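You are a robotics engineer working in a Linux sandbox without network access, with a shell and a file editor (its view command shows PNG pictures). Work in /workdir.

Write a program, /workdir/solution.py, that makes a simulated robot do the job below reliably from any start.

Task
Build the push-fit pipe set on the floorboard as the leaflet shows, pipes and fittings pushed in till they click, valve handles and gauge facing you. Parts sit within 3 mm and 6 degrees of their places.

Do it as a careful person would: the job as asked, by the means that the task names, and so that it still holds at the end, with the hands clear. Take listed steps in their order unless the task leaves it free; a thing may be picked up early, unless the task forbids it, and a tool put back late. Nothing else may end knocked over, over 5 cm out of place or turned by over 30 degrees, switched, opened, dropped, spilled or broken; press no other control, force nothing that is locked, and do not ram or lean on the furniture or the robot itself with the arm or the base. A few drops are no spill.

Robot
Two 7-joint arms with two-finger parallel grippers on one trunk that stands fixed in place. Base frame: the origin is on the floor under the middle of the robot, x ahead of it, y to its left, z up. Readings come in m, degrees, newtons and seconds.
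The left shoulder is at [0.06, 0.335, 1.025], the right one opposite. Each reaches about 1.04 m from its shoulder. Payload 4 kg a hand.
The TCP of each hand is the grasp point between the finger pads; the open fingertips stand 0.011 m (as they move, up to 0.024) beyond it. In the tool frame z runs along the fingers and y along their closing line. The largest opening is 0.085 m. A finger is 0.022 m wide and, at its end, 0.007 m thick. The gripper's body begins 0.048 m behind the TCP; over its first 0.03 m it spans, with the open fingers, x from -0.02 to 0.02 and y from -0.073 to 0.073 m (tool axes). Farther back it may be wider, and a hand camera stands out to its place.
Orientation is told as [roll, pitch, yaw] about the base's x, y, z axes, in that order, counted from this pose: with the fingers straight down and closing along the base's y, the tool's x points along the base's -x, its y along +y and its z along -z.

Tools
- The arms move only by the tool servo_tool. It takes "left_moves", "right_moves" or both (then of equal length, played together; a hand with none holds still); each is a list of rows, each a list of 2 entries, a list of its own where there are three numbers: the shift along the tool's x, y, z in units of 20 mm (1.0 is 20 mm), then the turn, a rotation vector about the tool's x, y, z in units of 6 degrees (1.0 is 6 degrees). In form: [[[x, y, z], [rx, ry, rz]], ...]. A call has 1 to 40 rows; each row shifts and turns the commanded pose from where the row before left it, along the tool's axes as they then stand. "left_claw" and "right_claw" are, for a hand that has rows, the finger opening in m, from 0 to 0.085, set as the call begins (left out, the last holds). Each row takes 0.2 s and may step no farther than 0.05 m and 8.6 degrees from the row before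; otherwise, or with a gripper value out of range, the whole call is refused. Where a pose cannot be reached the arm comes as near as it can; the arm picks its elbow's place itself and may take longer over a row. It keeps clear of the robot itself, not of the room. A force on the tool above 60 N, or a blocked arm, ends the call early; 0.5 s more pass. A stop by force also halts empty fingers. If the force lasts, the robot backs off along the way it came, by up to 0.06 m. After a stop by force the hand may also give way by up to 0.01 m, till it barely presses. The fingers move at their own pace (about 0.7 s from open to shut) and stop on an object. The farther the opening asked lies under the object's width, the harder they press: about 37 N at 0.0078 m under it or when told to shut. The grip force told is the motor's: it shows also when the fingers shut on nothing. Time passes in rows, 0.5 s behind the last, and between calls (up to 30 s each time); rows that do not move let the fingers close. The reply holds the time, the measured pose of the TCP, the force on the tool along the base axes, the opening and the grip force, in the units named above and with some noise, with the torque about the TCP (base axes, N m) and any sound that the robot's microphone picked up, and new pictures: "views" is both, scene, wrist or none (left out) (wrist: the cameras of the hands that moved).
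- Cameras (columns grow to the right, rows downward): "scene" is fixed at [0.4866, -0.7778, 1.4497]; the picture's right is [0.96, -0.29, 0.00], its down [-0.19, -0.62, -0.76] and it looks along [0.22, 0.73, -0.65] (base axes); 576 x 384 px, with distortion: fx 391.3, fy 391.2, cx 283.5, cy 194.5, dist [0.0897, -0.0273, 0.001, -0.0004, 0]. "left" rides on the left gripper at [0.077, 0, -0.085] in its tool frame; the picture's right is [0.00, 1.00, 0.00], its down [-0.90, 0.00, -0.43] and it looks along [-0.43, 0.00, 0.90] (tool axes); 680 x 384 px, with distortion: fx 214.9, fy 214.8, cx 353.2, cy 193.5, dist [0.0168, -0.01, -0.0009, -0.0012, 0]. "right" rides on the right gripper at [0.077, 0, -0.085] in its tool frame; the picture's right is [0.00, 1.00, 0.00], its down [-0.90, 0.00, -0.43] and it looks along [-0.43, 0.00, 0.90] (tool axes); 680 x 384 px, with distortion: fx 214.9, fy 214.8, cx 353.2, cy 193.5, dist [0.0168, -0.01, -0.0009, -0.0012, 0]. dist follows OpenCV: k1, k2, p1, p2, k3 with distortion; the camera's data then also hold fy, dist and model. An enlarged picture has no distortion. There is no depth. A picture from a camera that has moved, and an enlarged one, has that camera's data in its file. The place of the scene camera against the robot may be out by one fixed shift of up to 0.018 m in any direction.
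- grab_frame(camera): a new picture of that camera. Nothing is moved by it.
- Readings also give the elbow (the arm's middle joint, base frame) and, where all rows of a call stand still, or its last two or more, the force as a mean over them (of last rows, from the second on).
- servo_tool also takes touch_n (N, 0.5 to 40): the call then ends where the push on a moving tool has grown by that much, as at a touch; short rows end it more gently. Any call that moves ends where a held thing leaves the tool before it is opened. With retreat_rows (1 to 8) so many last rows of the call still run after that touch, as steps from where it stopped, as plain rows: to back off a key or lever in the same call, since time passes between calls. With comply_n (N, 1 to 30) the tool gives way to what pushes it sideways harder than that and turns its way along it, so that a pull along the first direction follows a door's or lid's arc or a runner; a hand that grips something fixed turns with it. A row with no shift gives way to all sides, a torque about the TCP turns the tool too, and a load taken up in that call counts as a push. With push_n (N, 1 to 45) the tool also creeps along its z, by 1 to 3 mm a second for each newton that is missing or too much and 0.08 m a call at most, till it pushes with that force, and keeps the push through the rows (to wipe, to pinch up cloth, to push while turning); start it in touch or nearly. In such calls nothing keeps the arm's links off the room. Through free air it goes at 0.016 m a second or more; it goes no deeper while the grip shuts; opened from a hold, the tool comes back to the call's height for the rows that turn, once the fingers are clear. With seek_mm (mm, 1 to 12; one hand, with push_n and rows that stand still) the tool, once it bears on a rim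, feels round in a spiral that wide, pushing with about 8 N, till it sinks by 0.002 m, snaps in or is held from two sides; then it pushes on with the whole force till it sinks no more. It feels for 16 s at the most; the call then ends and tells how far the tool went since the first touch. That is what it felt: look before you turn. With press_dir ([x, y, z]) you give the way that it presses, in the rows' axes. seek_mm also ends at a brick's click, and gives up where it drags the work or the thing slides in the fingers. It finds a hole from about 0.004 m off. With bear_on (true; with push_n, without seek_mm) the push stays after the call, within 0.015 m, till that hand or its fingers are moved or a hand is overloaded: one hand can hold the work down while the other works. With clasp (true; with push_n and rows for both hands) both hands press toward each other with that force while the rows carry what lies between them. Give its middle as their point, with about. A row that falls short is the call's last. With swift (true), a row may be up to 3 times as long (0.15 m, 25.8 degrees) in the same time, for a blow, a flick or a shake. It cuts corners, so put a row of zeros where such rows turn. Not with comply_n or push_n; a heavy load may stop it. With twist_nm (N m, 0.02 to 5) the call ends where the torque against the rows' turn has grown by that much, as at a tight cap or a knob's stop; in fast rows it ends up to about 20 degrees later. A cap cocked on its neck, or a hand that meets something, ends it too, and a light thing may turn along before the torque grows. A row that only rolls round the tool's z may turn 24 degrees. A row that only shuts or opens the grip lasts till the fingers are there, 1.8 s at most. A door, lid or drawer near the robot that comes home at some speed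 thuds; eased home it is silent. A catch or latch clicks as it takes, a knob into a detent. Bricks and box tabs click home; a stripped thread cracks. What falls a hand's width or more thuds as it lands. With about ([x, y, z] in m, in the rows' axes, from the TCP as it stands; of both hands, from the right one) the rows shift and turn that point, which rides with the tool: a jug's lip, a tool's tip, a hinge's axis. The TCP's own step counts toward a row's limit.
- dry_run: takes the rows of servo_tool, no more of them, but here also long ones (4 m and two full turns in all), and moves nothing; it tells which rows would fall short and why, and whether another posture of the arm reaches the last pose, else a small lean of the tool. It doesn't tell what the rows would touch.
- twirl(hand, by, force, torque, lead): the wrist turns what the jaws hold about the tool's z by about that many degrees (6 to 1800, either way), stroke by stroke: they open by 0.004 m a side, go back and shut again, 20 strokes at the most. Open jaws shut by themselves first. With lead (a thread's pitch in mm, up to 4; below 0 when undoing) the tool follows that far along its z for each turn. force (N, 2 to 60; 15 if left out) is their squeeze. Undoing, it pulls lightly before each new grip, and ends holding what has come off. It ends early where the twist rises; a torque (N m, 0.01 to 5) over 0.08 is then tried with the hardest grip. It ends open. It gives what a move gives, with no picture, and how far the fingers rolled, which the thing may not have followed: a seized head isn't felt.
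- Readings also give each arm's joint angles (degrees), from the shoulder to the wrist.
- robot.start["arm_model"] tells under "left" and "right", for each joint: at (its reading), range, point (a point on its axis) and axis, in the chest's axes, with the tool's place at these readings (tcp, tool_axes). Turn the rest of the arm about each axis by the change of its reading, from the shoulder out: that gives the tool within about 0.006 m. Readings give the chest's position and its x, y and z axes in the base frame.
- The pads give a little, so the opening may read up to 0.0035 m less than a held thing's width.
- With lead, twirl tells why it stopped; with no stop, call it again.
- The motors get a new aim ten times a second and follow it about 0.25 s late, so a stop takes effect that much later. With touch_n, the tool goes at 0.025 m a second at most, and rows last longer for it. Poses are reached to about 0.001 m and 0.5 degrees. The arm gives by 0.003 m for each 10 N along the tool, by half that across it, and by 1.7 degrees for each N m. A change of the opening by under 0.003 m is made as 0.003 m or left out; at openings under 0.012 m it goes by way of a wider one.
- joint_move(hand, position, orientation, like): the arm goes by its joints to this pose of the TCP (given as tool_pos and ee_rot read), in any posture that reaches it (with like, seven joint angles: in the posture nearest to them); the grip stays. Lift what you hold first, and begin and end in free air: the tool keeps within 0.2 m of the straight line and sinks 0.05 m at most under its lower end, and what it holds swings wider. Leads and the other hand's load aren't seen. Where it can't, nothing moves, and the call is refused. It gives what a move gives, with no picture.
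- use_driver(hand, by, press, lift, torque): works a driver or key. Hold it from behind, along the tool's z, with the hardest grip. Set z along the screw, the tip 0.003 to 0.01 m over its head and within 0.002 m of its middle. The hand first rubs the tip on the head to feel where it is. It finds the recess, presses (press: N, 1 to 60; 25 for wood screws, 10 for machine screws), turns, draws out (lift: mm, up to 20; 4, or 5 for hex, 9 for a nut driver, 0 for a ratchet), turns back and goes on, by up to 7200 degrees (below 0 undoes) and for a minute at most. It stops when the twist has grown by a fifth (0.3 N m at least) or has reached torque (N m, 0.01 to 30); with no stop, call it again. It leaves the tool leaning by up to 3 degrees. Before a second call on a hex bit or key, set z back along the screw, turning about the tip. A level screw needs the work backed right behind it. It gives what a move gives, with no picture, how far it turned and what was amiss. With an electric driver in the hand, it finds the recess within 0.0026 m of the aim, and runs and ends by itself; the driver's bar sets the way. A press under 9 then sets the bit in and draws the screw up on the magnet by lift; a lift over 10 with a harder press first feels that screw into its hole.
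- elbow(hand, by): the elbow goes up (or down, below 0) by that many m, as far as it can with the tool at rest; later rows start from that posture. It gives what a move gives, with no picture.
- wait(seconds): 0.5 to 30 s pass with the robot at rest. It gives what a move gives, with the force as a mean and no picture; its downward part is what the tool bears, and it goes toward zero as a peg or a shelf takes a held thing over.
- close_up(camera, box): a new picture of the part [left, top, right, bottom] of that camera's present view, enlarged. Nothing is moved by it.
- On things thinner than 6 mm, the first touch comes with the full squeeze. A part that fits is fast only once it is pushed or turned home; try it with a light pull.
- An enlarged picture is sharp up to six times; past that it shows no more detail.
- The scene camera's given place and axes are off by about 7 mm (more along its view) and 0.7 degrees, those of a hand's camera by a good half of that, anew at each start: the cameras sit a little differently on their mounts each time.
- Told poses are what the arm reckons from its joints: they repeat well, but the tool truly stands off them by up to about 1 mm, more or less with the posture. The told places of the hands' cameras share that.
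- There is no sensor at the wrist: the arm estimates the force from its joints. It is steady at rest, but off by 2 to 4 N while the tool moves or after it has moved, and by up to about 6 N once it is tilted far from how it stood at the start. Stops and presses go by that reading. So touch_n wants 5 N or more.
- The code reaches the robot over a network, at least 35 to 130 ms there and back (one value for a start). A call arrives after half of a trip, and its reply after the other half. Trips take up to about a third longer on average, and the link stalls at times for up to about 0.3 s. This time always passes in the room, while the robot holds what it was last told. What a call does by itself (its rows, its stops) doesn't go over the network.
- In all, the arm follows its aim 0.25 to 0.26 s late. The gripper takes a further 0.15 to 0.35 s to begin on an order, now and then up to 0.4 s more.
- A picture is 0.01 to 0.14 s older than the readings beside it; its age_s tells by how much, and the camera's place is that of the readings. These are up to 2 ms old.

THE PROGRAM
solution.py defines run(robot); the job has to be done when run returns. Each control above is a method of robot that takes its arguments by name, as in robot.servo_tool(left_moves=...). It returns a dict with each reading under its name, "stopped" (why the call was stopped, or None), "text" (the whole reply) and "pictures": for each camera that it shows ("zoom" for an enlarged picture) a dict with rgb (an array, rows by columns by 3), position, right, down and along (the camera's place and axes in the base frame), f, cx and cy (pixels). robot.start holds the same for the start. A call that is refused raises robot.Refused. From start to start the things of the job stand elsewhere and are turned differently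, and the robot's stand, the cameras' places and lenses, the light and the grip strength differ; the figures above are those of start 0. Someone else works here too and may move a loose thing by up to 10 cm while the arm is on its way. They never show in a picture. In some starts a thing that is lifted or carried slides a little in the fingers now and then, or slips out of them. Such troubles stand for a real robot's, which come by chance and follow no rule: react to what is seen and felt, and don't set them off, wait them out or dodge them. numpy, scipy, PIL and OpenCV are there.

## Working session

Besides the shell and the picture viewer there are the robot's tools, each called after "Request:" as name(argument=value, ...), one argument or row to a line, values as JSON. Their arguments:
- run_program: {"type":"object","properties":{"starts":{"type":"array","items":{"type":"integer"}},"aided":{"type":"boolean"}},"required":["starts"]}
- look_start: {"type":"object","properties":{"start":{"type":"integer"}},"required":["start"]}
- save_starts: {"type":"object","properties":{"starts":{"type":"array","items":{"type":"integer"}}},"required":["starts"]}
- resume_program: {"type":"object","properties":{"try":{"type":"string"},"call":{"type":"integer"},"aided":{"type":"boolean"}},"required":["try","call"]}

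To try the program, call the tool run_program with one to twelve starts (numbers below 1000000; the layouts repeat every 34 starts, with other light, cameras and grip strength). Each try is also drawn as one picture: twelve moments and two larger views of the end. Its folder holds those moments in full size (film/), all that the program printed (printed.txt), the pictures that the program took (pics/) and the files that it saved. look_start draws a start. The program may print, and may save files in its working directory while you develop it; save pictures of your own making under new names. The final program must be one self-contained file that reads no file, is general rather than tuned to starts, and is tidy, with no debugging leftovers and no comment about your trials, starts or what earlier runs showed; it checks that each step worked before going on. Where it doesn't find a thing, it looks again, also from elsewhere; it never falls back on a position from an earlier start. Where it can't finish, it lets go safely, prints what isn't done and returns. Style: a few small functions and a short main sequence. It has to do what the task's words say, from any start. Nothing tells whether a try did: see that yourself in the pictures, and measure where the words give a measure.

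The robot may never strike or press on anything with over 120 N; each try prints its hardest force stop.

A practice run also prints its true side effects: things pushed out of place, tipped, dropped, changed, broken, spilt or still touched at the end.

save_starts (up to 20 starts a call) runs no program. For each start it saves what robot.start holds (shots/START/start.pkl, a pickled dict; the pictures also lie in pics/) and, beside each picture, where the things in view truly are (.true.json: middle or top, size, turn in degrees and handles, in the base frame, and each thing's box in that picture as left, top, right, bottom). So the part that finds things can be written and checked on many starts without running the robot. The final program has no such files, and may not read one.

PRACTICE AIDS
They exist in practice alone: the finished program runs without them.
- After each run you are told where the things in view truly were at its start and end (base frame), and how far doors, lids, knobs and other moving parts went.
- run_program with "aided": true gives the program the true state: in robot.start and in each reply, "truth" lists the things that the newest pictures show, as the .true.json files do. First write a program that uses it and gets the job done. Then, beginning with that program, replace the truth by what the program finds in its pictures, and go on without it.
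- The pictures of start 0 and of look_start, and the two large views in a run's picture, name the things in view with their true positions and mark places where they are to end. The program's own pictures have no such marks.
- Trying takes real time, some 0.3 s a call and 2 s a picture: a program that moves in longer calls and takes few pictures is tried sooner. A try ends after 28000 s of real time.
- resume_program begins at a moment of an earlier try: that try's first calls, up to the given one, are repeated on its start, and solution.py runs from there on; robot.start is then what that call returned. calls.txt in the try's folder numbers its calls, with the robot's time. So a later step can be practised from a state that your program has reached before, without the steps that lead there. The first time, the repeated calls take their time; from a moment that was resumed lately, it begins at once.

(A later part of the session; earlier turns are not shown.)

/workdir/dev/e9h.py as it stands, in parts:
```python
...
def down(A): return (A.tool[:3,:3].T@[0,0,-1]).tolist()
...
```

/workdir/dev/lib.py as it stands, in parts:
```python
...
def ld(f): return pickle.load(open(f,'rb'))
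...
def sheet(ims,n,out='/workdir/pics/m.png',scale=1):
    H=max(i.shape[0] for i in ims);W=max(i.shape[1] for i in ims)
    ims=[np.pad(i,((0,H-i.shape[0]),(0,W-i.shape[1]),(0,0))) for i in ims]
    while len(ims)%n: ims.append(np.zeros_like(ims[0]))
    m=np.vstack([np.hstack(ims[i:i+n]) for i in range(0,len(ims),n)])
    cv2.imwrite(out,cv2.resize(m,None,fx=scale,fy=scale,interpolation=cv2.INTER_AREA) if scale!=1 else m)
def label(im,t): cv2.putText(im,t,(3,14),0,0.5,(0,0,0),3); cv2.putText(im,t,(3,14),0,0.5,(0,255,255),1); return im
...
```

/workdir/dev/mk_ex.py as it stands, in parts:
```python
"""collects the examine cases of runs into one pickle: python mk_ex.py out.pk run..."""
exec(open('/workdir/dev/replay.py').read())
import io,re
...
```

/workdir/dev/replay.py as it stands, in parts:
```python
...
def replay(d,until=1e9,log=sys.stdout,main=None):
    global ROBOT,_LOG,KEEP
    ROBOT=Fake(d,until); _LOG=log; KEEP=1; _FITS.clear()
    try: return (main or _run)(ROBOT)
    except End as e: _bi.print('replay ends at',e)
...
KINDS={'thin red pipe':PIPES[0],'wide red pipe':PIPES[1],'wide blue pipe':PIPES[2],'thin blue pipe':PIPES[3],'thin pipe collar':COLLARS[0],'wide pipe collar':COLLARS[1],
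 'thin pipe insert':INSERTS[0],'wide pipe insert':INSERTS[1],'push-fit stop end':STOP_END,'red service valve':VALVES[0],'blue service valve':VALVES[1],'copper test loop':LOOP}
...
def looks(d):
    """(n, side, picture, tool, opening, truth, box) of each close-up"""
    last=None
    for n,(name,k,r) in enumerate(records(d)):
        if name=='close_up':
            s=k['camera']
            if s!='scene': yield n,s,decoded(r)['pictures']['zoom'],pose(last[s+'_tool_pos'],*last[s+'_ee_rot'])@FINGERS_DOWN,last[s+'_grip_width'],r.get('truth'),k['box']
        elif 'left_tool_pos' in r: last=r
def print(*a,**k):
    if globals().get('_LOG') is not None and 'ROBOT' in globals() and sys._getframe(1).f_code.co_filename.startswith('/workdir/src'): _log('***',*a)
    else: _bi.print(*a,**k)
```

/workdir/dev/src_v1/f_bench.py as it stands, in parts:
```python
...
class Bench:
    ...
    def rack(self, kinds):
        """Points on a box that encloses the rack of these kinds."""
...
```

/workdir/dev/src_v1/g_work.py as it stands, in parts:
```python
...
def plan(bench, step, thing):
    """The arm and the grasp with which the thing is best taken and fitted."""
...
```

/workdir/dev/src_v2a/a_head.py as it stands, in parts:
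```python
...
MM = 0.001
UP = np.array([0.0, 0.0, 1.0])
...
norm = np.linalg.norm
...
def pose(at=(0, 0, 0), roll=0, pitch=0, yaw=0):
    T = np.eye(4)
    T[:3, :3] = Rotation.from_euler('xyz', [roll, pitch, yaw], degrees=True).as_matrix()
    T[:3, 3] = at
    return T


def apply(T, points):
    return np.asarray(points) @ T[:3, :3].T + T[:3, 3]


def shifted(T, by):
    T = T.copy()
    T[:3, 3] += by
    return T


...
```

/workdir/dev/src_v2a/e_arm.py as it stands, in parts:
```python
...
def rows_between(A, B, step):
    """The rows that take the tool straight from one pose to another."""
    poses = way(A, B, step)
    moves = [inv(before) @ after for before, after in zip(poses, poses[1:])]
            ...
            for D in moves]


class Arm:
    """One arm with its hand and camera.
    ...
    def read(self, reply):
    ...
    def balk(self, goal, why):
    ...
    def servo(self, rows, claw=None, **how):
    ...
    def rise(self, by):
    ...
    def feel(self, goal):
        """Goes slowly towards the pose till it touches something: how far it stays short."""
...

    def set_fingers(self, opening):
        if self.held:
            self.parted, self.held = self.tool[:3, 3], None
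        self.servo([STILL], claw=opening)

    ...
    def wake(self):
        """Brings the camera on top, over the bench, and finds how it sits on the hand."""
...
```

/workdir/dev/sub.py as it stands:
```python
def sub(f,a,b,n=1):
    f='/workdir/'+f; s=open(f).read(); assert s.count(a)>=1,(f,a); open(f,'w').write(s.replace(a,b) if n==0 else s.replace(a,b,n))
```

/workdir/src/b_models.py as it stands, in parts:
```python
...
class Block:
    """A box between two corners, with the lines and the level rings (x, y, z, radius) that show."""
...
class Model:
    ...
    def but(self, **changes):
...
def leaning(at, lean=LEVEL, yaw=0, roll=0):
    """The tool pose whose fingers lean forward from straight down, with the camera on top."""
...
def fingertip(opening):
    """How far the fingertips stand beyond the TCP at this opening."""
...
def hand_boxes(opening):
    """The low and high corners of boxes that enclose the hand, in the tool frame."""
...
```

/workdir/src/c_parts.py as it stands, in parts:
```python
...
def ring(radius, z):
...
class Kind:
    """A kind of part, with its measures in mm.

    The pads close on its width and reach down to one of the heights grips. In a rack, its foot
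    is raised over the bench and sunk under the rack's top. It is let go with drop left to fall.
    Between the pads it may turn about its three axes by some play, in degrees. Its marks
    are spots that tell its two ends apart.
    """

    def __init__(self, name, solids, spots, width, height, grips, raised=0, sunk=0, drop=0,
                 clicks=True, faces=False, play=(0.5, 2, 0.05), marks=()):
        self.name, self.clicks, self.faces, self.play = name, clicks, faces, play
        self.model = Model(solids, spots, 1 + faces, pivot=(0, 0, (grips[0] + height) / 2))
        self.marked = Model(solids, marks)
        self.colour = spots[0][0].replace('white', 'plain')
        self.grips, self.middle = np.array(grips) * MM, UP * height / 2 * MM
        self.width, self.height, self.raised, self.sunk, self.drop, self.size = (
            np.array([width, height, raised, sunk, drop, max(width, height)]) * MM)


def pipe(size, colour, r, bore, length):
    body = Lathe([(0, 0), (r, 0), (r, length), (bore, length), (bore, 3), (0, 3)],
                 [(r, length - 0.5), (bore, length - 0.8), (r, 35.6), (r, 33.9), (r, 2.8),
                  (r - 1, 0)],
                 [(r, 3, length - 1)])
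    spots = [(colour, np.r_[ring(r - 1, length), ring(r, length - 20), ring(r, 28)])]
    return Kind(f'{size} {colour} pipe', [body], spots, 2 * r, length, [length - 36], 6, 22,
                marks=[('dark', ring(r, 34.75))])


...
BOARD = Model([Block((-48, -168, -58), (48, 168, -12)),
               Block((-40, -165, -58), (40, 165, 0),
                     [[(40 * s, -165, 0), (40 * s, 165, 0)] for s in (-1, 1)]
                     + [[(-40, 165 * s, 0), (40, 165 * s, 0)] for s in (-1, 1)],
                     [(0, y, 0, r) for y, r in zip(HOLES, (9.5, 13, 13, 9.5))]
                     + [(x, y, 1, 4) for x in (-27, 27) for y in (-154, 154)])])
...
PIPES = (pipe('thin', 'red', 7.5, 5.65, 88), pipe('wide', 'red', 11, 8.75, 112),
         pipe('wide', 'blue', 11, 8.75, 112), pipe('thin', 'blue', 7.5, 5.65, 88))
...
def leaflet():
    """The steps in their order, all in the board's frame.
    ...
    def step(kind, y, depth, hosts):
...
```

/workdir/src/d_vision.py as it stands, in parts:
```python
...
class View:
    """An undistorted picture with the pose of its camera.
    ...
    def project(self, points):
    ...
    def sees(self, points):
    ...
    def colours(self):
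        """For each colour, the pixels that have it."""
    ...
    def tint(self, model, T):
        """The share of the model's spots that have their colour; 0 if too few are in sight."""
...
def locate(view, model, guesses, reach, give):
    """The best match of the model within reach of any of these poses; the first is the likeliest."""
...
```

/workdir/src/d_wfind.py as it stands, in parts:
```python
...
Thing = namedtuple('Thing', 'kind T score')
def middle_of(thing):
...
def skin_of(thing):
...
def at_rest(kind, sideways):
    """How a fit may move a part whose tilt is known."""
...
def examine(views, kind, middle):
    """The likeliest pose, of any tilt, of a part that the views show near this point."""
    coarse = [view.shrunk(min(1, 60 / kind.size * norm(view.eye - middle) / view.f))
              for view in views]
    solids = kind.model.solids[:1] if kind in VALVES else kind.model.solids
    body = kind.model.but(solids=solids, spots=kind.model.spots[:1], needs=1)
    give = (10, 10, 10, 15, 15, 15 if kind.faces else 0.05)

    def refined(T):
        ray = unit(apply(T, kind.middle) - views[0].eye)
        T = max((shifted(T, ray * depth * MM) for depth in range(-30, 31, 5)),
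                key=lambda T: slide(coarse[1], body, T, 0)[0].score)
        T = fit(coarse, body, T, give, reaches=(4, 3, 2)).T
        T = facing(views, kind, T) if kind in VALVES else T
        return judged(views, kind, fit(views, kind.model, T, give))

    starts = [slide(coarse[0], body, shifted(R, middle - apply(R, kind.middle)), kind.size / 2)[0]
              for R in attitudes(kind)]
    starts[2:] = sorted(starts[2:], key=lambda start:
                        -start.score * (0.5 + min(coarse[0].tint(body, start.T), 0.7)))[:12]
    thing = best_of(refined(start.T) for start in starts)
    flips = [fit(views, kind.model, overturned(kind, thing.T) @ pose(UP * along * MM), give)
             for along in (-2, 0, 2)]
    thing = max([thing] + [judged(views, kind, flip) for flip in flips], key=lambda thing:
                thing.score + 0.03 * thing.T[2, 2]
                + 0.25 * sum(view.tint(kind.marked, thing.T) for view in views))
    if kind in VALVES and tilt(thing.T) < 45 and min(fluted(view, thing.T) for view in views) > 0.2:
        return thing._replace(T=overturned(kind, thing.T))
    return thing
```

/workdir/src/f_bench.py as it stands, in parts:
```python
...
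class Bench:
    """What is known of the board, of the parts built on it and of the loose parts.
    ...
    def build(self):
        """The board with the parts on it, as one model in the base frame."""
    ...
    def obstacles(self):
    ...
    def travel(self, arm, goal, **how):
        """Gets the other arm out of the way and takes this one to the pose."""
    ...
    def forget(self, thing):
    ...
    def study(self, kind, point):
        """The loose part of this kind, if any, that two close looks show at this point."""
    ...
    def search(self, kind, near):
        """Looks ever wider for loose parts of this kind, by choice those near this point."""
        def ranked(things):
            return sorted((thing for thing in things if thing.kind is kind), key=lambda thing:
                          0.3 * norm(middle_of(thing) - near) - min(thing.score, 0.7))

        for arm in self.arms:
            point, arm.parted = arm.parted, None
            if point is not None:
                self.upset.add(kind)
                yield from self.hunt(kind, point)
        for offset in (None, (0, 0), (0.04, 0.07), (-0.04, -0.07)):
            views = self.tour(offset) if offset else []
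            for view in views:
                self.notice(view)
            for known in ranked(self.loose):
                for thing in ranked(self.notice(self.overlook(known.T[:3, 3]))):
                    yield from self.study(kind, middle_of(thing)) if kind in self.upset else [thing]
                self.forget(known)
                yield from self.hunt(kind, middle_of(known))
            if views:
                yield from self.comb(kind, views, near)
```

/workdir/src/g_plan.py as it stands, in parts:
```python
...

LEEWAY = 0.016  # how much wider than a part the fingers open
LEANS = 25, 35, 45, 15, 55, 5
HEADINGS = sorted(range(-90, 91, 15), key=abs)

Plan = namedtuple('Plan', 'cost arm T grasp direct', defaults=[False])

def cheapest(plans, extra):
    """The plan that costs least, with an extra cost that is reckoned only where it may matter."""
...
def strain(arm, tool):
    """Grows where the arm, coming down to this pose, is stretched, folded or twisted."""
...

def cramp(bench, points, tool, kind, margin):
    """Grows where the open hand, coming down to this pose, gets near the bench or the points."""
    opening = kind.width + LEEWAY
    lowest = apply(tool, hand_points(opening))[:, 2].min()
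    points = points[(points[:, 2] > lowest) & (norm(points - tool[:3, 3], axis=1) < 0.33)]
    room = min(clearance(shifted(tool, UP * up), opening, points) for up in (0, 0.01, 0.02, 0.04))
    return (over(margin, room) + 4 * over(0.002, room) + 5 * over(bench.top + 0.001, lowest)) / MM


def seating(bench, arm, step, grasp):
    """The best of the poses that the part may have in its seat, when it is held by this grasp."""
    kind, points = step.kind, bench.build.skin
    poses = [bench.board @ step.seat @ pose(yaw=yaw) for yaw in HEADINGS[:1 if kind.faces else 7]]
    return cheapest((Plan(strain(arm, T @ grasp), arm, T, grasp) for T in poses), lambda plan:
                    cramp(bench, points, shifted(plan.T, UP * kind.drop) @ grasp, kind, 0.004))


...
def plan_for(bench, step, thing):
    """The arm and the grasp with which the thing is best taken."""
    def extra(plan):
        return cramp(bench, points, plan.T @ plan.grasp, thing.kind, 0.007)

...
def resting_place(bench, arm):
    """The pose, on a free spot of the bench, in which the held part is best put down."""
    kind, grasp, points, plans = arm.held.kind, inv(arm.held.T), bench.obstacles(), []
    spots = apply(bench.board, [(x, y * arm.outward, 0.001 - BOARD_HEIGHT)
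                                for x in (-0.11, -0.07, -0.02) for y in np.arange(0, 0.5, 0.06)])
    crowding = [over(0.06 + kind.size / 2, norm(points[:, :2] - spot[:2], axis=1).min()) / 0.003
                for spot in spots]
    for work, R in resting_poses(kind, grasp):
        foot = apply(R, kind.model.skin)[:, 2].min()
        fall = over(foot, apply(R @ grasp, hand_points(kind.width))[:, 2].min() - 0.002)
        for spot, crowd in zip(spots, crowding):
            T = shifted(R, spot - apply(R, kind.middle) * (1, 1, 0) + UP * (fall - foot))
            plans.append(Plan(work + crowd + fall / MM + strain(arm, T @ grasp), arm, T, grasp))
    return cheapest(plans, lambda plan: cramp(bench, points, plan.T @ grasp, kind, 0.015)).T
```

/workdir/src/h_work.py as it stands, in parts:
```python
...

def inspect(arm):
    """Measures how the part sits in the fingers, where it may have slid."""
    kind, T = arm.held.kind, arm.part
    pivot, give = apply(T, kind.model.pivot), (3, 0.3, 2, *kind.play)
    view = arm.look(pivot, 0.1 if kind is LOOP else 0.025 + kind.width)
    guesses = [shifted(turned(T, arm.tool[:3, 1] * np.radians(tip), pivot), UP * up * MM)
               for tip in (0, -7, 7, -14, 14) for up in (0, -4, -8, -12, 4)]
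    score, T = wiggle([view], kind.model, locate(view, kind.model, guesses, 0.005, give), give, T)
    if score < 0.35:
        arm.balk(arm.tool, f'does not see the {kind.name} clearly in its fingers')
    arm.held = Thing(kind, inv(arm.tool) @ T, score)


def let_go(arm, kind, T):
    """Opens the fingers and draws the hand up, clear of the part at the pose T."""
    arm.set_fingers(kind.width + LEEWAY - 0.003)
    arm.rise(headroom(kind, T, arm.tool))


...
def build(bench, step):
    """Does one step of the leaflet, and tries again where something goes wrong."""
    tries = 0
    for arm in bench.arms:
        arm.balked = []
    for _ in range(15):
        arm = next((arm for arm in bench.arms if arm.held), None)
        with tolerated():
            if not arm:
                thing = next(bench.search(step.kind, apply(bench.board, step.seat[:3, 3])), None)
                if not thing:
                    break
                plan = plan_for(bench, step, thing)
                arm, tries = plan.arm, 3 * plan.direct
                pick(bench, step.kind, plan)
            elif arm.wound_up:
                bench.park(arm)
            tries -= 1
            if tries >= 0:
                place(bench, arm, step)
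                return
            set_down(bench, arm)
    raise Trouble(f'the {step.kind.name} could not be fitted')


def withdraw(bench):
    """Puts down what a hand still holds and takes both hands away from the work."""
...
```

```bash
cd /workdir && python - <<'E'
exec(open('dev/sub.py').read())
sub('src/d_wfind.py',"-start.score * (0.5 + min(coarse[0].tint(body, start.T), 0.7)))[:12]","-start.score * (1 + min(coarse[0].tint(body, start.T), 0.7)))[:15]")
sub('src/g_plan.py','''def cramp(bench, points, tool, kind, margin):
    """Grows where the open hand, coming down to this pose, gets near the bench or the points."""
    opening = kind.width + LEEWAY
''','''def cramp(bench, points, tool, opening, margin):
    """Grows where the hand, coming down to this pose, gets near the bench or the points."""
''')
sub('src/g_plan.py',"shifted(plan.T, UP * kind.drop) @ grasp, kind, 0.004))","shifted(plan.T, UP * kind.drop) @ grasp, kind.gape, 0.004))")
sub('src/g_plan.py',"plan.T @ plan.grasp, thing.kind, 0.007)","plan.T @ plan.grasp, thing.kind.gape, 0.007)")
sub('src/g_plan.py',"plan.T @ grasp, kind, 0.015)).T","plan.T @ grasp, kind.gape, 0.015)).T")
sub('src/g_plan.py',"LEEWAY = 0.016  # how much wider than a part the fingers open\n","")
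sub('src/g_plan.py',"HEADINGS = sorted(range(-90, 91, 15), key=abs)\n","HEADINGS = sorted(range(-90, 91, 15), key=abs)\nHOPELESS = 45  # the cost from which a grasp is not tried\n")
sub('src/h_work.py',"kind.width + LEEWAY - 0.003","kind.gape - 0.003")
sub('src/h_work.py',"kind.width + LEEWAY","kind.gape",0)
sub('src/c_parts.py',"""        self.width, self.height, self.raised, self.sunk, self.drop, self.size = (
            np.array([width, height, raised, sunk, drop, max(width, height)]) * MM)
""","""        self.width, self.gape, self.height, self.size, self.raised, self.sunk, self.drop = (
            np.array([width, width + 16, height, max(width, height), raised, sunk, drop]) * MM)
""")
sub('src/c_parts.py',"The pads close on its width and reach down","The pads close on its width, from a wider gape, and reach down")
open('src/g_plan.py','a').write('''

def way_out(bench, points, thing):
    """The short level shift that takes a part most surely away from these points."""
    def room(shift):
        axis = apply(thing.T, np.outer((0, 1, 2), thing.kind.middle))
        path = np.vstack([axis + share * shift for share in (0.25, 0.5, 0.75, 1)])[:, :2]
        gaps = np.minimum(norm(path[:, None] - points[:, :2], axis=2).min(1), 0.05)
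        beyond = np.maximum(np.abs(path - bench.board[:2, 3]) - (0.15, 0.52), 0)
        return np.sqrt(gaps).sum() - 20 * beyond.sum()

    return max((0.045 * pose(yaw=yaw)[:3, 0] for yaw in range(0, 360, 15)), key=room)


def drag_plan(bench, points, thing, shift):
    """How the shut fingertips are best set on top of a part, to draw it along by the shift."""
    skin, plans = skin_of(thing), []
    T = pose(skin[np.argmax(skin[:, 2] - 0.2 * norm((skin - middle_of(thing))[:, :2], axis=1))])
    for arm, lean, yaw in product(bench.arms, range(-30, 61, 15), HEADINGS):
        tool = leaning((0, 0, 0), lean, yaw)
        grasp = shifted(tool, -apply(tool, (-0.007 * np.sign(lean), 0, fingertip(0))))
        plans.append(Plan(strain(arm, T @ grasp) + abs(lean) / 30, arm, T, grasp))
    return cheapest(plans, lambda plan: sum(
        cramp(bench, points, shifted(T, share * shift) @ plan.grasp, 0, 0.004) for share in (0, 1)))
''')
sub('src/e_arm.py','''    def set_fingers(self''','''    def wipe(self, shift):
        """Goes along by the shift while it bears lightly down."""
        rows = rows_between(self.tool, shifted(self.tool, shift), 0.004)
        self.servo(rows, push_n=7, comply_n=10, press_dir=(-self.tool[2, :3]).tolist())

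    def set_fingers(self''')
sub('src/h_work.py','''def inspect(arm):''','''def drag(bench, thing):
    """Draws a part that the fingers cannot get round out into the open, by their shut tips."""
    bench.forget(thing)
    points = bench.obstacles()
    shift = way_out(bench, points, thing)
    _, arm, T, grasp, _ = drag_plan(bench, points, thing, shift)
    bench.travel(arm, shifted(T, UP * 0.02) @ grasp, claw=0)
    arm.parted = T[:3, 3] + shift
    if arm.feel(shifted(T, UP * -0.006) @ grasp) > 0.014:
        arm.balk(T @ grasp, f'met something on its way to the {thing.kind.name}')
    arm.wipe(shift)
    arm.rise(0.03)


def inspect(arm):''')
sub('src/h_work.py','''                plan = plan_for(bench, step, thing)
                arm, tries = plan.arm, 3 * plan.direct
''','''                plan = plan_for(bench, step, thing)
                if plan.cost > HOPELESS:
                    drag(bench, thing)
                    continue
                arm, tries = plan.arm, 3 * plan.direct
''')
E
grep -n "LEEWAY" src/*.py dev/*.py | head
```

```text
(no output)
```

```bash
cd /workdir && grep -h "direct cost" runs/02[34]*/log.txt | sed -E 's/^ *[0-9]+ //; s/ at \[.*\] score / /; s/ tilt.*//' | awk '{s=$NF; $NF=""; a[$0]=a[$0]" "s} END{for(k in a) print k, a[k]}' | sort; cat dev/t12.py | head -60; ls dev
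```

```text
blue valve   0.80 0.80 0.73 0.76 0.82 0.69 0.82 0.80 0.80 0.83 0.81
gauge loop   0.83 0.80 0.82 0.77 0.80 0.56 0.75 0.79 0.84
red valve   0.82 0.83 0.79 0.70 0.80 0.77 0.81 0.82 0.78 0.77 0.83 0.77
stop end   0.84 0.84 0.85 0.86 0.83 0.84 0.83 0.81 0.79 0.82 0.83 0.85 0.85 0.80 0.81 0.81 0.84 0.84 0.82
thin blue pipe   0.44 0.68 0.54 0.89 0.61 0.70 0.71 0.65 0.49
thin collar   0.71 0.70 0.75 0.70 0.74 0.69 0.70 0.74 0.71 0.78 0.71 0.80 0.71 0.62 0.83 0.74 0.74 0.64 0.67 0.79 0.74 0.74
thin insert   0.99 0.99 0.99 0.99 0.99 0.99 0.91 0.99 0.99 0.86 0.99 0.88 0.86 0.98 0.88 0.86 0.99 0.93 0.86 0.90 0.98 0.97
thin red pipe   0.52 0.56 0.55 0.58 0.54 0.58 0.50 0.42 0.60 0.80
wide blue pipe   0.80 0.88 0.84 0.86 0.82 0.86 0.83 0.69
wide collar   0.68 0.71 0.69 0.78 0.74 0.72 0.73 0.76 0.79 0.74 0.72 0.76 0.75 0.75 0.62 0.70 0.76 0.68
wide insert   0.99 0.99 1.00 0.88 0.90 1.00 0.99 1.00 1.00 1.00 0.91 1.00 0.99 0.99 0.99 0.98 0.51 0.49 0.48 0.50 0.52 0.50 0.48 0.50 0.48 0.52 0.54 0.50 0.48 0.50 0.49
wide red pipe   0.80 0.86 0.84 0.82 0.81 0.81 0.82 0.70
"""offline: inspect / measure on recorded looks"""
exec(open('/workdir/dev/lib.py').read())
from multiprocessing import Pool
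F=ld('/workdir/dev/fits021.pk'); K={k.name:k for k in (*PIPES,*COLLARS,*INSERTS,STOP_END,*VALVES,LOOP)}
class FA:
    def __init__(s,f):
        pic,cam,s.tool,op,wood=f['look']; s.pic={**pic,'rgb':cv2.imdecode(pic['rgb'],1)}
        s.view=View(s.pic,cam,[(s.tool,hand_boxes(op))],wood); s.held=Thing(K[f['name']],inv(s.tool)@f['T0'],1)
    part=property(lambda s:s.tool@s.held.T)
    def look(s,*a): return s.view
    def balk(s,*a): pass
def one(f):
    cv2.setNumThreads(1); a=FA(f); k=K[f['name']]; t0=time.process_time()
    if f['who']=='inspect': inspect(a); m=Match(a.held.score,a.part)
    elif f['who']=='fetch':
        T0=f['T0']; T0=pose(apply(T0,k.model.pivot)-k.model.pivot,yaw=heading(T0[:3,0])); m=measure(a,k,k.model.but(low=k.sunk),T0)
    else:
        st=min((s for s in leaflet() if s.kind is k),key=lambda s:abs(s.seat[1,3]-0.03-f['T0'][1,3])); T0=pose(f['T0'][:3,3])
        m=measure(a,k,k.model.but(covers=st.host.solids_at(inv(st.seat))),T0)
    return m,time.process_time()-t0
def err(f,T):
    k=K[f['name']]; t=f['truth']
    if not t: return np.full(5,np.nan)
    c=apply(T,k.middle+([-0.007,0,0] if k in VALVES else 0))
    return np.r_[(c-t['centre'])*1000,tilt(T)-t['tilt'],((heading(T[:3,0])-t['yaw']-90+180)%360-180) if k.faces else 0]
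if __name__=='__main__':
    sel=[f for f in F if f['who'] in sys.argv[1].split(',') and (len(sys.argv)<3 or any(a in f['name'] for a in sys.argv[2].split(',')))]
    with Pool(2) as p: R=p.map(one,sel)
    G={}
    for f,(m,t) in zip(sel,R): G.setdefault((f['who'],f['name'].split()[-1]),[]).append((f,m,t))
    bad=[]
    for key,L in G.items():
        E=np.array([err(f,m.T) for f,m,t in L]); S=np.array([m.score for f,m,t in L])
        print(key,len(L),'score min %.2f med %.2f'%(S.min(),np.median(S)),'med',np.round(np.nanmedian(E,0),1),'sd',np.round(np.nanstd(E,0),1),'t %.1f'%np.mean([t for f,m,t in L]))
        for (f,m,t),e in zip(L,E):
            d=np.abs(e-np.nanmedian(E,0)); D=inv(f['T0'])@m.T; mv=norm(apply(D,K[f['name']].model.pivot)-K[f['name']].model.pivot)
            if m.score<0.55 or (d>[1.5,1.5,2,2,2.5]).any() or (f['who']=='inspect' and (mv>0.002 or angle_between(f['T0'],m.T)>3)):
                print('   ',f['d'],f['n'],f['name'],'%.2f (was %.2f)'%(m.score,f['score']),'err',np.round(e,1),'moved %.1f %.1f'%(mv*1000,angle_between(f['T0'],m.T)))
                a=FA(f); bad.append(label(draw(a.pic,a.view,K[f['name']].model,m.T)[:,120:560].copy(),'%s %d %s %.2f'%(f['d'],f['n'],f['who'],m.score)))
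    if bad: sheet(bad[:16],4,scale=0.9)
arm0.py
ba1.pkl
ba1.py
base.py
drop1.py
drop2.py
drops.pk
drops.py
e1.py
e10.py
e2.py
e3.py
e4.py
e5.py
e6.py
e7.py
e8.py
e9.py
e9h.py
ex024.pk
fing1.py
fits021.pk
h1.py
hook.py
hook_v1.py
lib.py
m1.py
mk_drops.py
mk_ex.py
mk_fits.py
models0.py
mont.py
mounts.pkl
prof.py
refine.py
refine2.py
replay.py
s1.py
src_v1
src_v2a
sub.py
t1.py
t10.py
t11.py
t12.py
t13.py
t14.py
t15.py
t16.py
t17.py
t2.py
t3.py
t4.py
t5.py
t6.py
t7.py
t8.py
t9.py
valves.pk
yaw1.py
```

```bash
cd /workdir && cat dev/replay.py; cat > dev/t18.py <<'E'
"""standing pipes: edge score and colour shares"""
exec(open('/workdir/dev/replay.py').read())
import io
from multiprocessing import Pool
def one(d):
    cv2.setNumThreads(1); out=[]
    def main(robot):
        arms=[Arm(robot,s) for s in ('left','right')]
        for a in arms: a.wake()
        return Bench(arms,leaflet())
    b=replay(d,log=io.StringIO(),main=main); arms={a.side:a for a in b.arms}
    for n,s,p,tool,op,tr,box in looks(d):
        if n>70 or op<0.08 or s!='left' or n<20: continue
        a=arms[s]; v=View(p,tool@a.mount,[(tool,hand_boxes(op)),*a.screens],a.wood)
        for t in tr or []:
            k=KINDS.get(t['name'])
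            if k in PIPES and t['centre'][1]>0.18 and t['tilt']<3 and v.sees(np.array([t['centre']]))[0]:
                out.append((d,n,k.name,{**p,'rgb':cv2.imencode('.png',p['rgb'])[1]},tool@a.mount,v.screens,v.wood,t['centre']))
    return out
if __name__=='__main__':
    with Pool(2) as p: R=sum(p.map(one,sys.argv[1:],1),[])
    pickle.dump(R,open('/workdir/dev/pipes.pk','wb')); print(len(R))
E
git -C /workdir status 2>/dev/null | head -1; SRC=/workdir/dev/src_v2a python dev/t18.py 023_start34 023_start41 024_start35 024_start36 024_start37 024_start38 024_start39 024_start40
```

```text
"""replay(d): runs the present program on the replies recorded in runs/d"""
exec(open('/workdir/dev/lib.py').read())
exec(compile(open('/workdir/dev/hook.py').read(),'hook','exec'))
class End(BaseException): pass
class Fake:
    Refused=ValueError
    def __init__(s,d,until=1e9): s.recs=records(d); s.start=s.last=decoded(s.recs[0][2]); s.n=0; s.until=until
    def __getattr__(s,name):
        def call(**k):
            if s.n+1>=min(len(s.recs),s.until+1) or s.recs[s.n+1][0]!=name: raise End(f'{s.n+1} {name}')
            s.n+=1; s.last=decoded(s.recs[s.n][2]); return s.last
        return call
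def replay(d,until=1e9,log=sys.stdout,main=None):
    global ROBOT,_LOG,KEEP
    ROBOT=Fake(d,until); _LOG=log; KEEP=1; _FITS.clear()
    try: return (main or _run)(ROBOT)
    except End as e: _bi.print('replay ends at',e)
def overlay(f):
    n,who,rep,view,model,T0,m=f; pic=rep['pictures']['zoom']
    return label(draw(pic,view,model,m.T),'%d %s %.2f %s'%(n,who,m.score,_d(T0,m.T)))
def truth_of(start):
    return json.load(open(f'/workdir/shots/{start%34}/pics/000_scene.true.json'))['things']
KINDS={'thin red pipe':PIPES[0],'wide red pipe':PIPES[1],'wide blue pipe':PIPES[2],'thin blue pipe':PIPES[3],'thin pipe collar':COLLARS[0],'wide pipe collar':COLLARS[1],
 'thin pipe insert':INSERTS[0],'wide pipe insert':INSERTS[1],'push-fit stop end':STOP_END,'red service valve':VALVES[0],'blue service valve':VALVES[1],'copper test loop':LOOP}
def true_things(start):
    out=[]
    for t in truth_of(start):
        k=KINDS[t['name']]
        if k is LOOP: continue
        T=pose([*t['centre'][:2],0.74+k.raised],yaw=t['yaw']+90 if k.faces else 0)
        out.append(Thing(k,T@pose((0.007,0,0)) if k.faces else T,0.9))
    return out+[Thing(LOOP,pose((0.825,-0.33,0.746)),0.9)]
def true_bench(start):
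    class R: start=ld(f'/workdir/shots/0/start.pkl')
    b=Bench.__new__(Bench); b.arms=[Arm(R,s) for s in ('left','right')]; b.steps=leaflet(); b.built=[]; b.upset=set(); b.board=pose((0.705,-0.03,0.798)); b.loose=true_things(start)
    b.racks=[r for kinds in (PIPES, INSERTS, (LOOP,)) for r in b.racks_of(kinds)]; return b
def looks(d):
    """(n, side, picture, tool, opening, truth, box) of each close-up"""
    last=None
    for n,(name,k,r) in enumerate(records(d)):
        if name=='close_up':
            s=k['camera']
            if s!='scene': yield n,s,decoded(r)['pictures']['zoom'],pose(last[s+'_tool_pos'],*last[s+'_ee_rot'])@FINGERS_DOWN,last[s+'_grip_width'],r.get('truth'),k['box']
        elif 'left_tool_pos' in r: last=r
def print(*a,**k):
    if globals().get('_LOG') is not None and 'ROBOT' in globals() and sys._getframe(1).f_code.co_filename.startswith('/workdir/src'): _log('***',*a)
    else: _bi.print(*a,**k)
103
```

```bash
cd /workdir && cat > dev/t19.py <<'E'
exec(open('/workdir/dev/lib.py').read())
K={k.name:k for k in PIPES}; G={}; ims=[]
for d,n,name,p,cam,scr,wood,c in ld('/workdir/dev/pipes.pk'):
    p={**p,'rgb':cv2.imdecode(p['rgb'],1)}; v=View(p,cam,scr,wood); k=K[name]; model=k.model.but(low=k.sunk)
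    s,T=locate(v,model,[pose(np.array(c)-k.middle)],0.004,at_rest(k,20)); r=k.width/2/MM; L=k.height/MM
    sh=[v.tint(model.but(spots=[(k.colour,x*MM)]),T) for x in (ring(r-1,L),ring(r,L-6),ring(r,L-20),ring(r,45),ring(r,28))]
    t=v.tint(model,T); G.setdefault(name,[]).append([s,t,s*min(1,t/0.7),*sh])
    if s*min(1,t/0.7)<0.5 and v.sees(apply(T,UP*k.height)[None])[0]:
        u=v.project(apply(T,UP*k.height*0.8)).astype(int); im=np.pad(p['rgb'][:,:,::-1],((40,40),(40,40),(0,0)))[u[1]:u[1]+80,u[0]:u[0]+80]
        m=np.pad(v.colours[k.colour],40)[u[1]:u[1]+80,u[0]:u[0]+80]
        if im.shape[:2]==(80,80): ims.append(label(cv2.resize(np.hstack([im,np.dstack([m*255]*3).astype(np.uint8)]),None,fx=2.5,fy=2.5,interpolation=0),'%s %d e%.2f t%.2f'%(d[-2:],n,s,t)))
for k,a in G.items():
    a=np.array(a); a=a[a[:,0]>0.3]; print(k,len(a)); print('  med',np.median(a,0)); print('  p10',np.percentile(a,10,axis=0))
if ims: sheet(ims[:20],4)
E
python dev/t19.py
```

```text
thin red pipe 20
  med [0.628 0.621 0.561 1.    0.536 0.402 0.402 0.375]
  p10 [0.536 0.515 0.399 0.915 0.375 0.25  0.25  0.225]
wide red pipe 27
  med [0.835 0.76  0.835 1.    0.714 0.571 0.571 0.571]
  p10 [0.78  0.666 0.735 0.831 0.543 0.5   0.5   0.39 ]
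wide blue pipe 27
  med [0.851 0.724 0.851 1.    0.714 0.5   0.5   0.5  ]
  p10 [0.748 0.714 0.748 0.846 0.571 0.5   0.429 0.429]
thin blue pipe 29
  med [0.694 0.621 0.664 0.923 0.538 0.5   0.429 0.375]
  p10 [0.613 0.517 0.453 0.538 0.429 0.    0.114 0.   ]
```

View /workdir/pics/m.png

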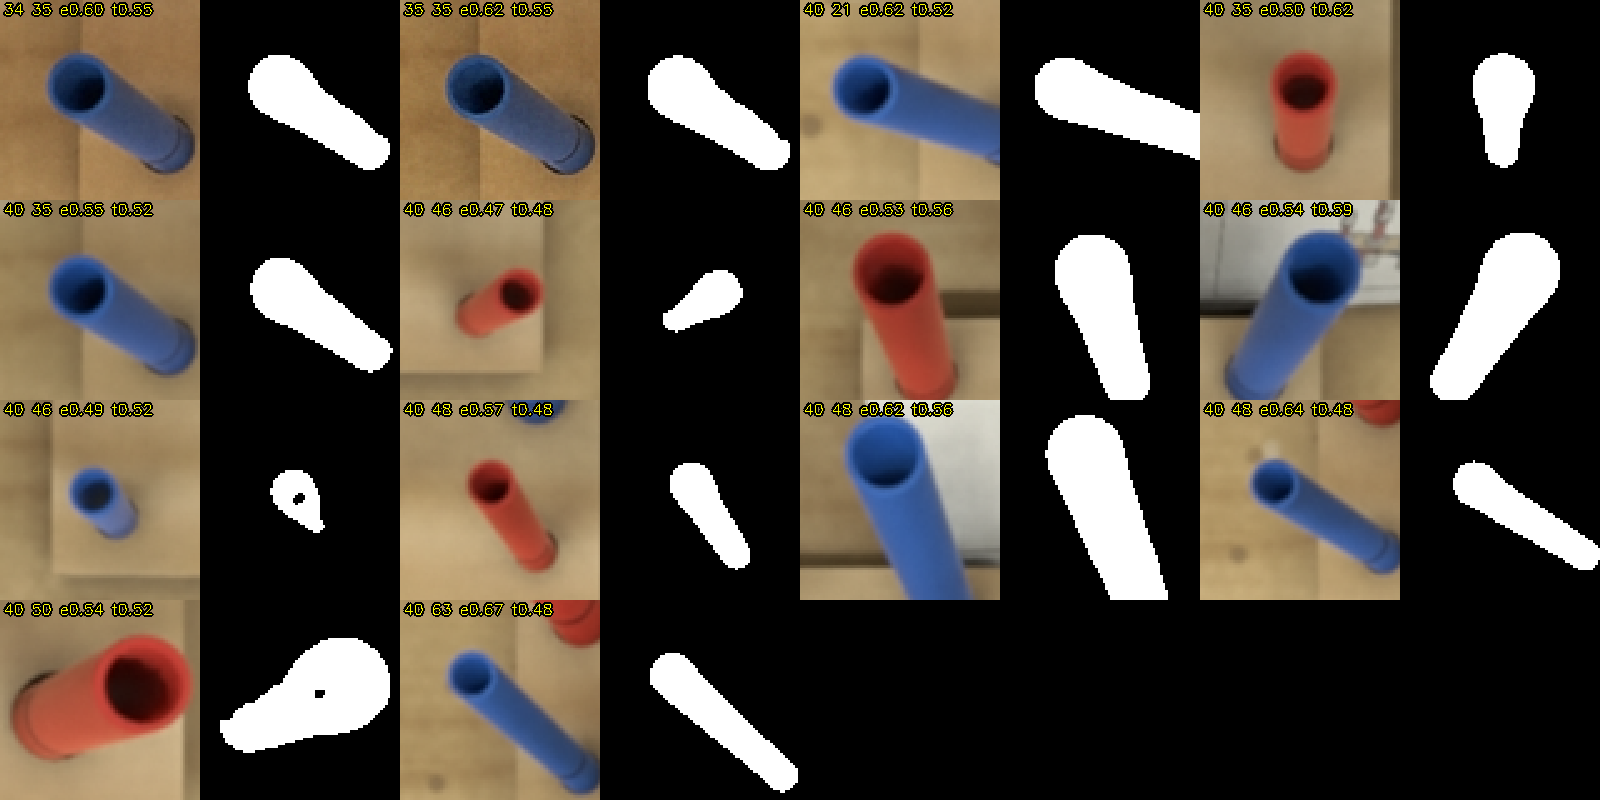

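```bash
cd /workdir && python - <<'E'
exec(open('dev/sub.py').read())
sub('src/c_parts.py',"np.r_[ring(r - 1, length), ring(r, length - 20), ring(r, 28)])]","np.vstack([ring(r - 0.9, z) for z in (length - 0.9, length - 20, 28)]))]")
sub('src/f_bench.py','''                    yield from self.study(kind, middle_of(thing)) if kind in self.upset else [thing]
''','''                    if kind in self.upset:
                        yield from self.study(kind, middle_of(thing))
                    if kind not in self.upset or (kind.sunk and thing.score > 0.6):
                        yield thing
''')
sub('src/f_bench.py','''                self.upset.add(kind)
''','')
sub('src/h_work.py','''    tries = 0
    for arm in bench.arms:
        arm.balked = []
    for _ in range(15):
        arm = next((arm for arm in bench.arms if arm.held), None)
''','''    tries, drags = 0, 0
    for arm in bench.arms:
        arm.balked = []
    for attempt in range(15):
        arm = next((arm for arm in bench.arms if arm.held), None)
        if attempt:
            bench.upset.add(step.kind)
''')
sub('src/h_work.py','''                if plan.cost > HOPELESS:
                    drag(bench, thing)
''','''                if plan.cost > HOPELESS + 15 * drags and not plan.direct:
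                    drags += 1
                    drag(bench, thing)
''')
E
python dev/t19.py;  python dev/t17.py dev/ex024.pk pipe,start37:559
```

```text
thin red pipe 20
  med [0.628 1.    0.628 1.    0.536 0.402 0.402 0.375]
  p10 [0.536 0.915 0.498 0.915 0.375 0.25  0.25  0.225]
wide red pipe 27
  med [0.835 1.    0.835 1.    0.714 0.571 0.571 0.571]
  p10 [0.78  1.    0.78  0.831 0.543 0.5   0.5   0.39 ]
wide blue pipe 27
  med [0.851 1.    0.851 1.    0.714 0.5   0.5   0.5  ]
  p10 [0.748 0.908 0.662 0.846 0.571 0.5   0.429 0.429]
thin blue pipe 29
  med [0.694 1.    0.678 0.923 0.538 0.5   0.429 0.375]
  p10 [0.613 0.588 0.488 0.538 0.429 0.    0.114 0.   ]
024_start35 120 thin blue pipe score 0.93 (0.76) tilt  90 head  153 mark 1.00 0.38 true  90 err [ 0. -1. -1.] seed [11. -7. -2.]
024_start35 144 thin blue pipe score 0.21 (0.54) tilt   8 head  129 mark 0.33 0.33 true 180 err [  1.   1. -41.] seed [  5.  -1. -17.]
024_start35 164 thin blue pipe score 0.90 (0.90) tilt  90 head -179 mark 1.00 0.29 true  90 err [ 0. -1. -0.] seed [17.  0. -1.]
024_start35 185 thin blue pipe score 0.89 (0.89) tilt   0 head -132 mark 0.00 0.00 true   0 err [-0. -1. -0.] seed [ 1. -1. 11.]
024_start37 559 wide insert    score 0.73 (0.73) tilt  84 head    6 mark 0.00 0.00 true  84 err [ 0.  0. -0.] seed [-9. -2. 12.]
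024_start40 52 thin red pipe  score 0.65 (0.60) tilt   0 head -104 mark 0.38 0.00 true   0 err [-1.  0.  1.] seed [4. 1. 5.]
024_start40 69 thin red pipe  score 0.80 (0.35) tilt  91 head  127 mark 0.25 0.25 true  90 err [-1. -1. -1.] seed [-11.  19. -11.]
024_start40 73 thin red pipe  score 0.83 (0.00) tilt  90 head  127 mark 0.75 0.38 true  90 err [-1. -0. -1.] seed [ 17. -29.   3.]
024_start40 77 thin red pipe  score 0.33 (0.00) tilt  94 head  -89 mark 0.00 0.00 no truth
024_start40 81 thin red pipe  score 0.36 (0.28) tilt  91 head  127 mark 0.62 0.38 true  90 err [-8. -1. 42.] seed [-39. -29.  73.]
024_start40 85 thin red pipe  score 0.12 (0.00) tilt  89 head  -90 mark 0.00 0.00 no truth
024_start40 107 thin red pipe  score 0.85 (0.67) tilt  90 head  127 mark 0.75 0.38 true  90 err [-1. -1. -0.] seed [-11.  15.  -4.]
024_start40 129 thin red pipe  score 0.86 (0.68) tilt  90 head  179 mark 0.86 0.14 true  90 err [-0. -1.  0.] seed [14. -1.  5.]
024_start40 150 thin red pipe  score 0.80 (0.80) tilt   0 head  138 mark 0.00 0.00 true   0 err [-1. -1.  0.] seed [1. 0. 4.]
14 cases 2 bad; mean time 2.0
```

```bash
cd /workdir && python - <<'E'
exec(open('dev/sub.py').read())
sub('src/c_parts.py',"for z in (length - 0.9, length - 20, 28)]))]","for z in (length - 0.9, length - 20, 28)])),\n             ('plain', ring(r - 3, 1.1))]")
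E
python dev/t19.py;  python dev/t17.py dev/ex024.pk pipe; head -30 dev/t10.py
```

```text
thin red pipe 20
  med [0.628 1.    0.628 1.    0.536 0.402 0.402 0.375]
  p10 [0.536 0.915 0.498 0.915 0.375 0.25  0.25  0.225]
wide red pipe 27
  med [0.835 1.    0.835 1.    0.714 0.571 0.571 0.571]
  p10 [0.78  1.    0.78  0.831 0.543 0.5   0.5   0.39 ]
wide blue pipe 27
  med [0.851 1.    0.851 1.    0.714 0.5   0.5   0.5  ]
  p10 [0.748 0.908 0.662 0.846 0.571 0.5   0.429 0.429]
thin blue pipe 29
  med [0.694 1.    0.678 0.923 0.538 0.5   0.429 0.375]
  p10 [0.613 0.588 0.488 0.538 0.429 0.    0.114 0.   ]
024_start35 120 thin blue pipe score 0.93 (0.76) tilt  90 head  153 mark 1.00 0.38 true  90 err [ 0. -1. -1.] seed [11. -7. -2.]
024_start35 144 thin blue pipe score 0.86 (0.54) tilt 180 head   11 mark 0.12 0.00 true 180 err [-0. -1.  1.] seed [  5.  -1. -17.]
024_start35 164 thin blue pipe score 0.90 (0.90) tilt  90 head -179 mark 1.00 0.29 true  90 err [ 0. -1. -0.] seed [17.  0. -1.]
024_start35 185 thin blue pipe score 0.89 (0.89) tilt   0 head -132 mark 0.00 0.00 true   0 err [-0. -1. -0.] seed [ 1. -1. 11.]
024_start40 52 thin red pipe  score 0.65 (0.60) tilt   0 head -104 mark 0.38 0.00 true   0 err [-1.  0.  1.] seed [4. 1. 5.]
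024_start40 69 thin red pipe  score 0.80 (0.35) tilt  91 head  127 mark 0.25 0.25 true  90 err [-1. -1. -1.] seed [-11.  19. -11.]
024_start40 73 thin red pipe  score 0.83 (0.00) tilt  90 head  127 mark 0.75 0.38 true  90 err [-1. -0. -1.] seed [ 17. -29.   3.]
024_start40 77 thin red pipe  score 0.33 (0.00) tilt  94 head  -89 mark 0.00 0.00 no truth
024_start40 81 thin red pipe  score 0.36 (0.28) tilt  91 head  127 mark 0.62 0.38 true  90 err [-8. -1. 42.] seed [-39. -29.  73.]
024_start40 85 thin red pipe  score 0.12 (0.00) tilt  89 head  -90 mark 0.00 0.00 no truth
024_start40 107 thin red pipe  score 0.85 (0.67) tilt  90 head  127 mark 0.75 0.38 true  90 err [-1. -1. -0.] seed [-11.  15.  -4.]
024_start40 129 thin red pipe  score 0.86 (0.68) tilt  90 head  179 mark 0.86 0.14 true  90 err [-0. -1.  0.] seed [14. -1.  5.]
024_start40 150 thin red pipe  score 0.80 (0.80) tilt   0 head  138 mark 0.00 0.00 true   0 err [-1. -1.  0.] seed [1. 0. 4.]
13 cases 1 bad; mean time 2.1
exec(open('/workdir/dev/replay.py').read())
from multiprocessing import Pool
D=ld('/workdir/dev/drops.pk'); K={k.name:k for k in (*PIPES,*COLLARS,*INSERTS,STOP_END,*VALVES,LOOP)}
RACKS=np.array([((626,180,700),(714,285,754)),((757,207,700),(853,333,766)),((805,-393,700),(845,-267,758))])*MM
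def mk(l,board): return View(l[0],l[1],[(l[2],hand_boxes(l[3])),(board,np.array([((-38,-163,-58),(38,163,-2))])*MM),(pose(),RACKS)],l[4])
def one(d):
    cv2.setNumThreads(1)
    k=K[d['name']]; vs=[mk(l,d['board']) for l in d['looks']]; t=d['truth']; t0=time.process_time()
    about=np.r_[t[0][:2]+np.random.RandomState(d['n']).uniform(-.01,.01,2),0.74]
    v=[vs[1],vs[2]]
    grid=about+np.stack(np.meshgrid(*[np.arange(-0.045,0.046,0.003)]*2,np.arange(0.006,0.1,0.006),indexing='ij'),-1)
    bl=list(blots(v,k,[],grid))
    if not bl: return '%d %d %s no blot'%(d['s'],d['n'],k.name),np.zeros((260,260,3),np.uint8),pose()
    mid,st=min(bl[:3],key=lambda b:norm(b[0][:2]-t[0][:2]))
    b=examine(v,k,mid); c=apply(b.T,k.middle+([-0.007,0,0] if k in VALVES else 0))
    bad=b.score<0.6 or abs(tilt(b.T)-t[2])>4 or norm(c-t[0])>0.003
    txt='%s %d %d %-14s score %.2f tilt %3.0f true %3.0f err %s blot %s %.2f  %.1fs'%('BAD' if bad else 'ok',d['s'],d['n'],k.name,b.score,tilt(b.T),t[2],np.round((c-t[0])*1000),np.round((mid-t[0])*1000),st,time.process_time()-t0)
    im=label(draw(d['looks'][1][0],vs[1],k.model,b.T)[62:322,210:470].copy(),'%d %d %.2f'%(d['s'],d['n'],b.score))
    return txt,im,b.T
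sel=[d for d in D if d['truth'] and (len(sys.argv)<2 or any(a in d['name'] for a in sys.argv[1].split(',')))]
if __name__=='__main__':
    with Pool(2) as p: R=p.map(one,sel)
    for r in R: print(r[0])
    sheet([r[1] for r in R],7); pickle.dump([(d,r[2]) for d,r in zip(sel,R)],open('/workdir/dev/dropfits.pk','wb'))
```

```bash
cd /workdir && awk '$1>=300 && $1<=356' runs/024_start37/log.txt | cut -c1-150; sed -n '340,352p' runs/024_start37/calls.txt | cut -c1-200; cat > dev/resume.py <<'E'


# resume: the first BUILT steps are taken as done, and steps up to LAST are built
def _run(robot):
    arms, steps = [Arm(robot, side) for side in ('left', 'right')], leaflet()
    for arm in arms:
        arm.rise(max(0.002, 1.02 - arm.tool[2, 3]))
    for arm in arms:
        arm.wake()
    tour = Bench.tour
    def first(s, offset):
        s.built = [Thing(st.kind, s.board @ st.seat, 1) for st in steps[:BUILT]]
        Bench.tour = tour
        return tour(s, offset)
    Bench.tour = first
    bench = Bench(arms, steps)
    bench.racks = [Block(*b) for b in (((626,180,740),(714,285,756)),((757,207,740),(853,333,768)),((805,-393,740),(845,-267,760)))]
    for arm in arms:
        arm.screens = [(bench.board, BOARD.solids[1].core)] + [(np.eye(4), rack.core) for rack in bench.racks]
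    if 'PARTED' in globals(): arms[0].parted = np.array(PARTED)
    bench.upset.add(steps[BUILT].kind)
    for step in steps[BUILT:LAST + 1]:
        build(bench, step)
    withdraw(bench)
E
```

```text
 300    fingers 14.4
 303 DROP thin insert [0.639 0.197 0.915]
 303 *** forced drop of the thin insert
 311    examine  0.88 thin insert seed [643. 198. 767.] at [642. 197. 763.] tilt 0 TRUE off [ 1. -0.  1.] tilt 0 yaw -89
 311 thin insert at [642. 197. 763.] score 0.88 tilt 0: left direct cost 0.9 l25 y-4 r-0
 314    pick     0.91 d[-0.3  0.1 -0.3] r[-0.  0.  0.]
 316    feel short 0.6  F[ 1.7 -0.1  0.1] 
 317    fingers 14.4
 321    inspect  0.62 d[-0.  -0.  -0.6] r[ 0.   0.9 -0. ]
 322    aim      0.92 d[-0.1 -0.3  0. ] r[-0.  0. -0.]
 324    inspect  0.65 d[-0.1  0.  -0.2] r[ 0.  1. -0.]
 326    feel short 0.8  F[0.8 1.8 0.7] foot[704.5  88.3 832.7]
 327    fingers 27.6
 329    settle   0.97 d[-0.6  0.1  0.8] r[-0.  0.  0.]
 332 wide insert at [699. 197. 761.] score 1.00 tilt 0: left direct cost 0.7 l25 y0 r-0
 335    pick     0.90 d[-0.7 -0.4  0.9] r[-0.  0. -0.]
 337    feel short 1.1  F[1.3 0.6 0.9] 
 338    fingers 21.1
 342 DROP wide insert [0.688 0.166 0.94 ]
 342 *** forced drop of the wide insert
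 350    examine  0.77 wide insert seed [779. 186. 753.] at [778. 186. 750.] tilt 84 TRUE off [ 0.  0. -0.] tilt 84 yaw -55
 350 wide insert at [778. 186. 750.] score 0.77 tilt 84: left RESCUE cost 65.0 l26 y8 r-15 (6s)
 353    pick     0.88 d[-0.3 -0.4  0.2] r[-0.  0. -0.]
 355    feel short 13.9 touch F[1.1 2.  2.4] 
 355 *** the left hand met something on its way to the wide insert
340 534.6 s servo_tool
341 535.5 s servo_tool
342 536.9 s servo_tool
343 538.4 s servo_tool
344 538.5 s close_up
345 540.2 s servo_tool
346 540.3 s close_up
347 542.9 s servo_tool
348 542.9 s close_up
349 544.7 s servo_tool
350 544.7 s close_up
351 554.4 s servo_tool
352 556.0 s servo_tool
```

```bash
cd /workdir && (cat src/*.py dev/hook.py dev/resume.py; echo "BUILT, LAST, PARTED = 9, 10, (0.72, 0.17, 0.9)") > solution.py && python -c "
import ast;ast.parse(open('solution.py').read())"
```

```text
(no output)
```

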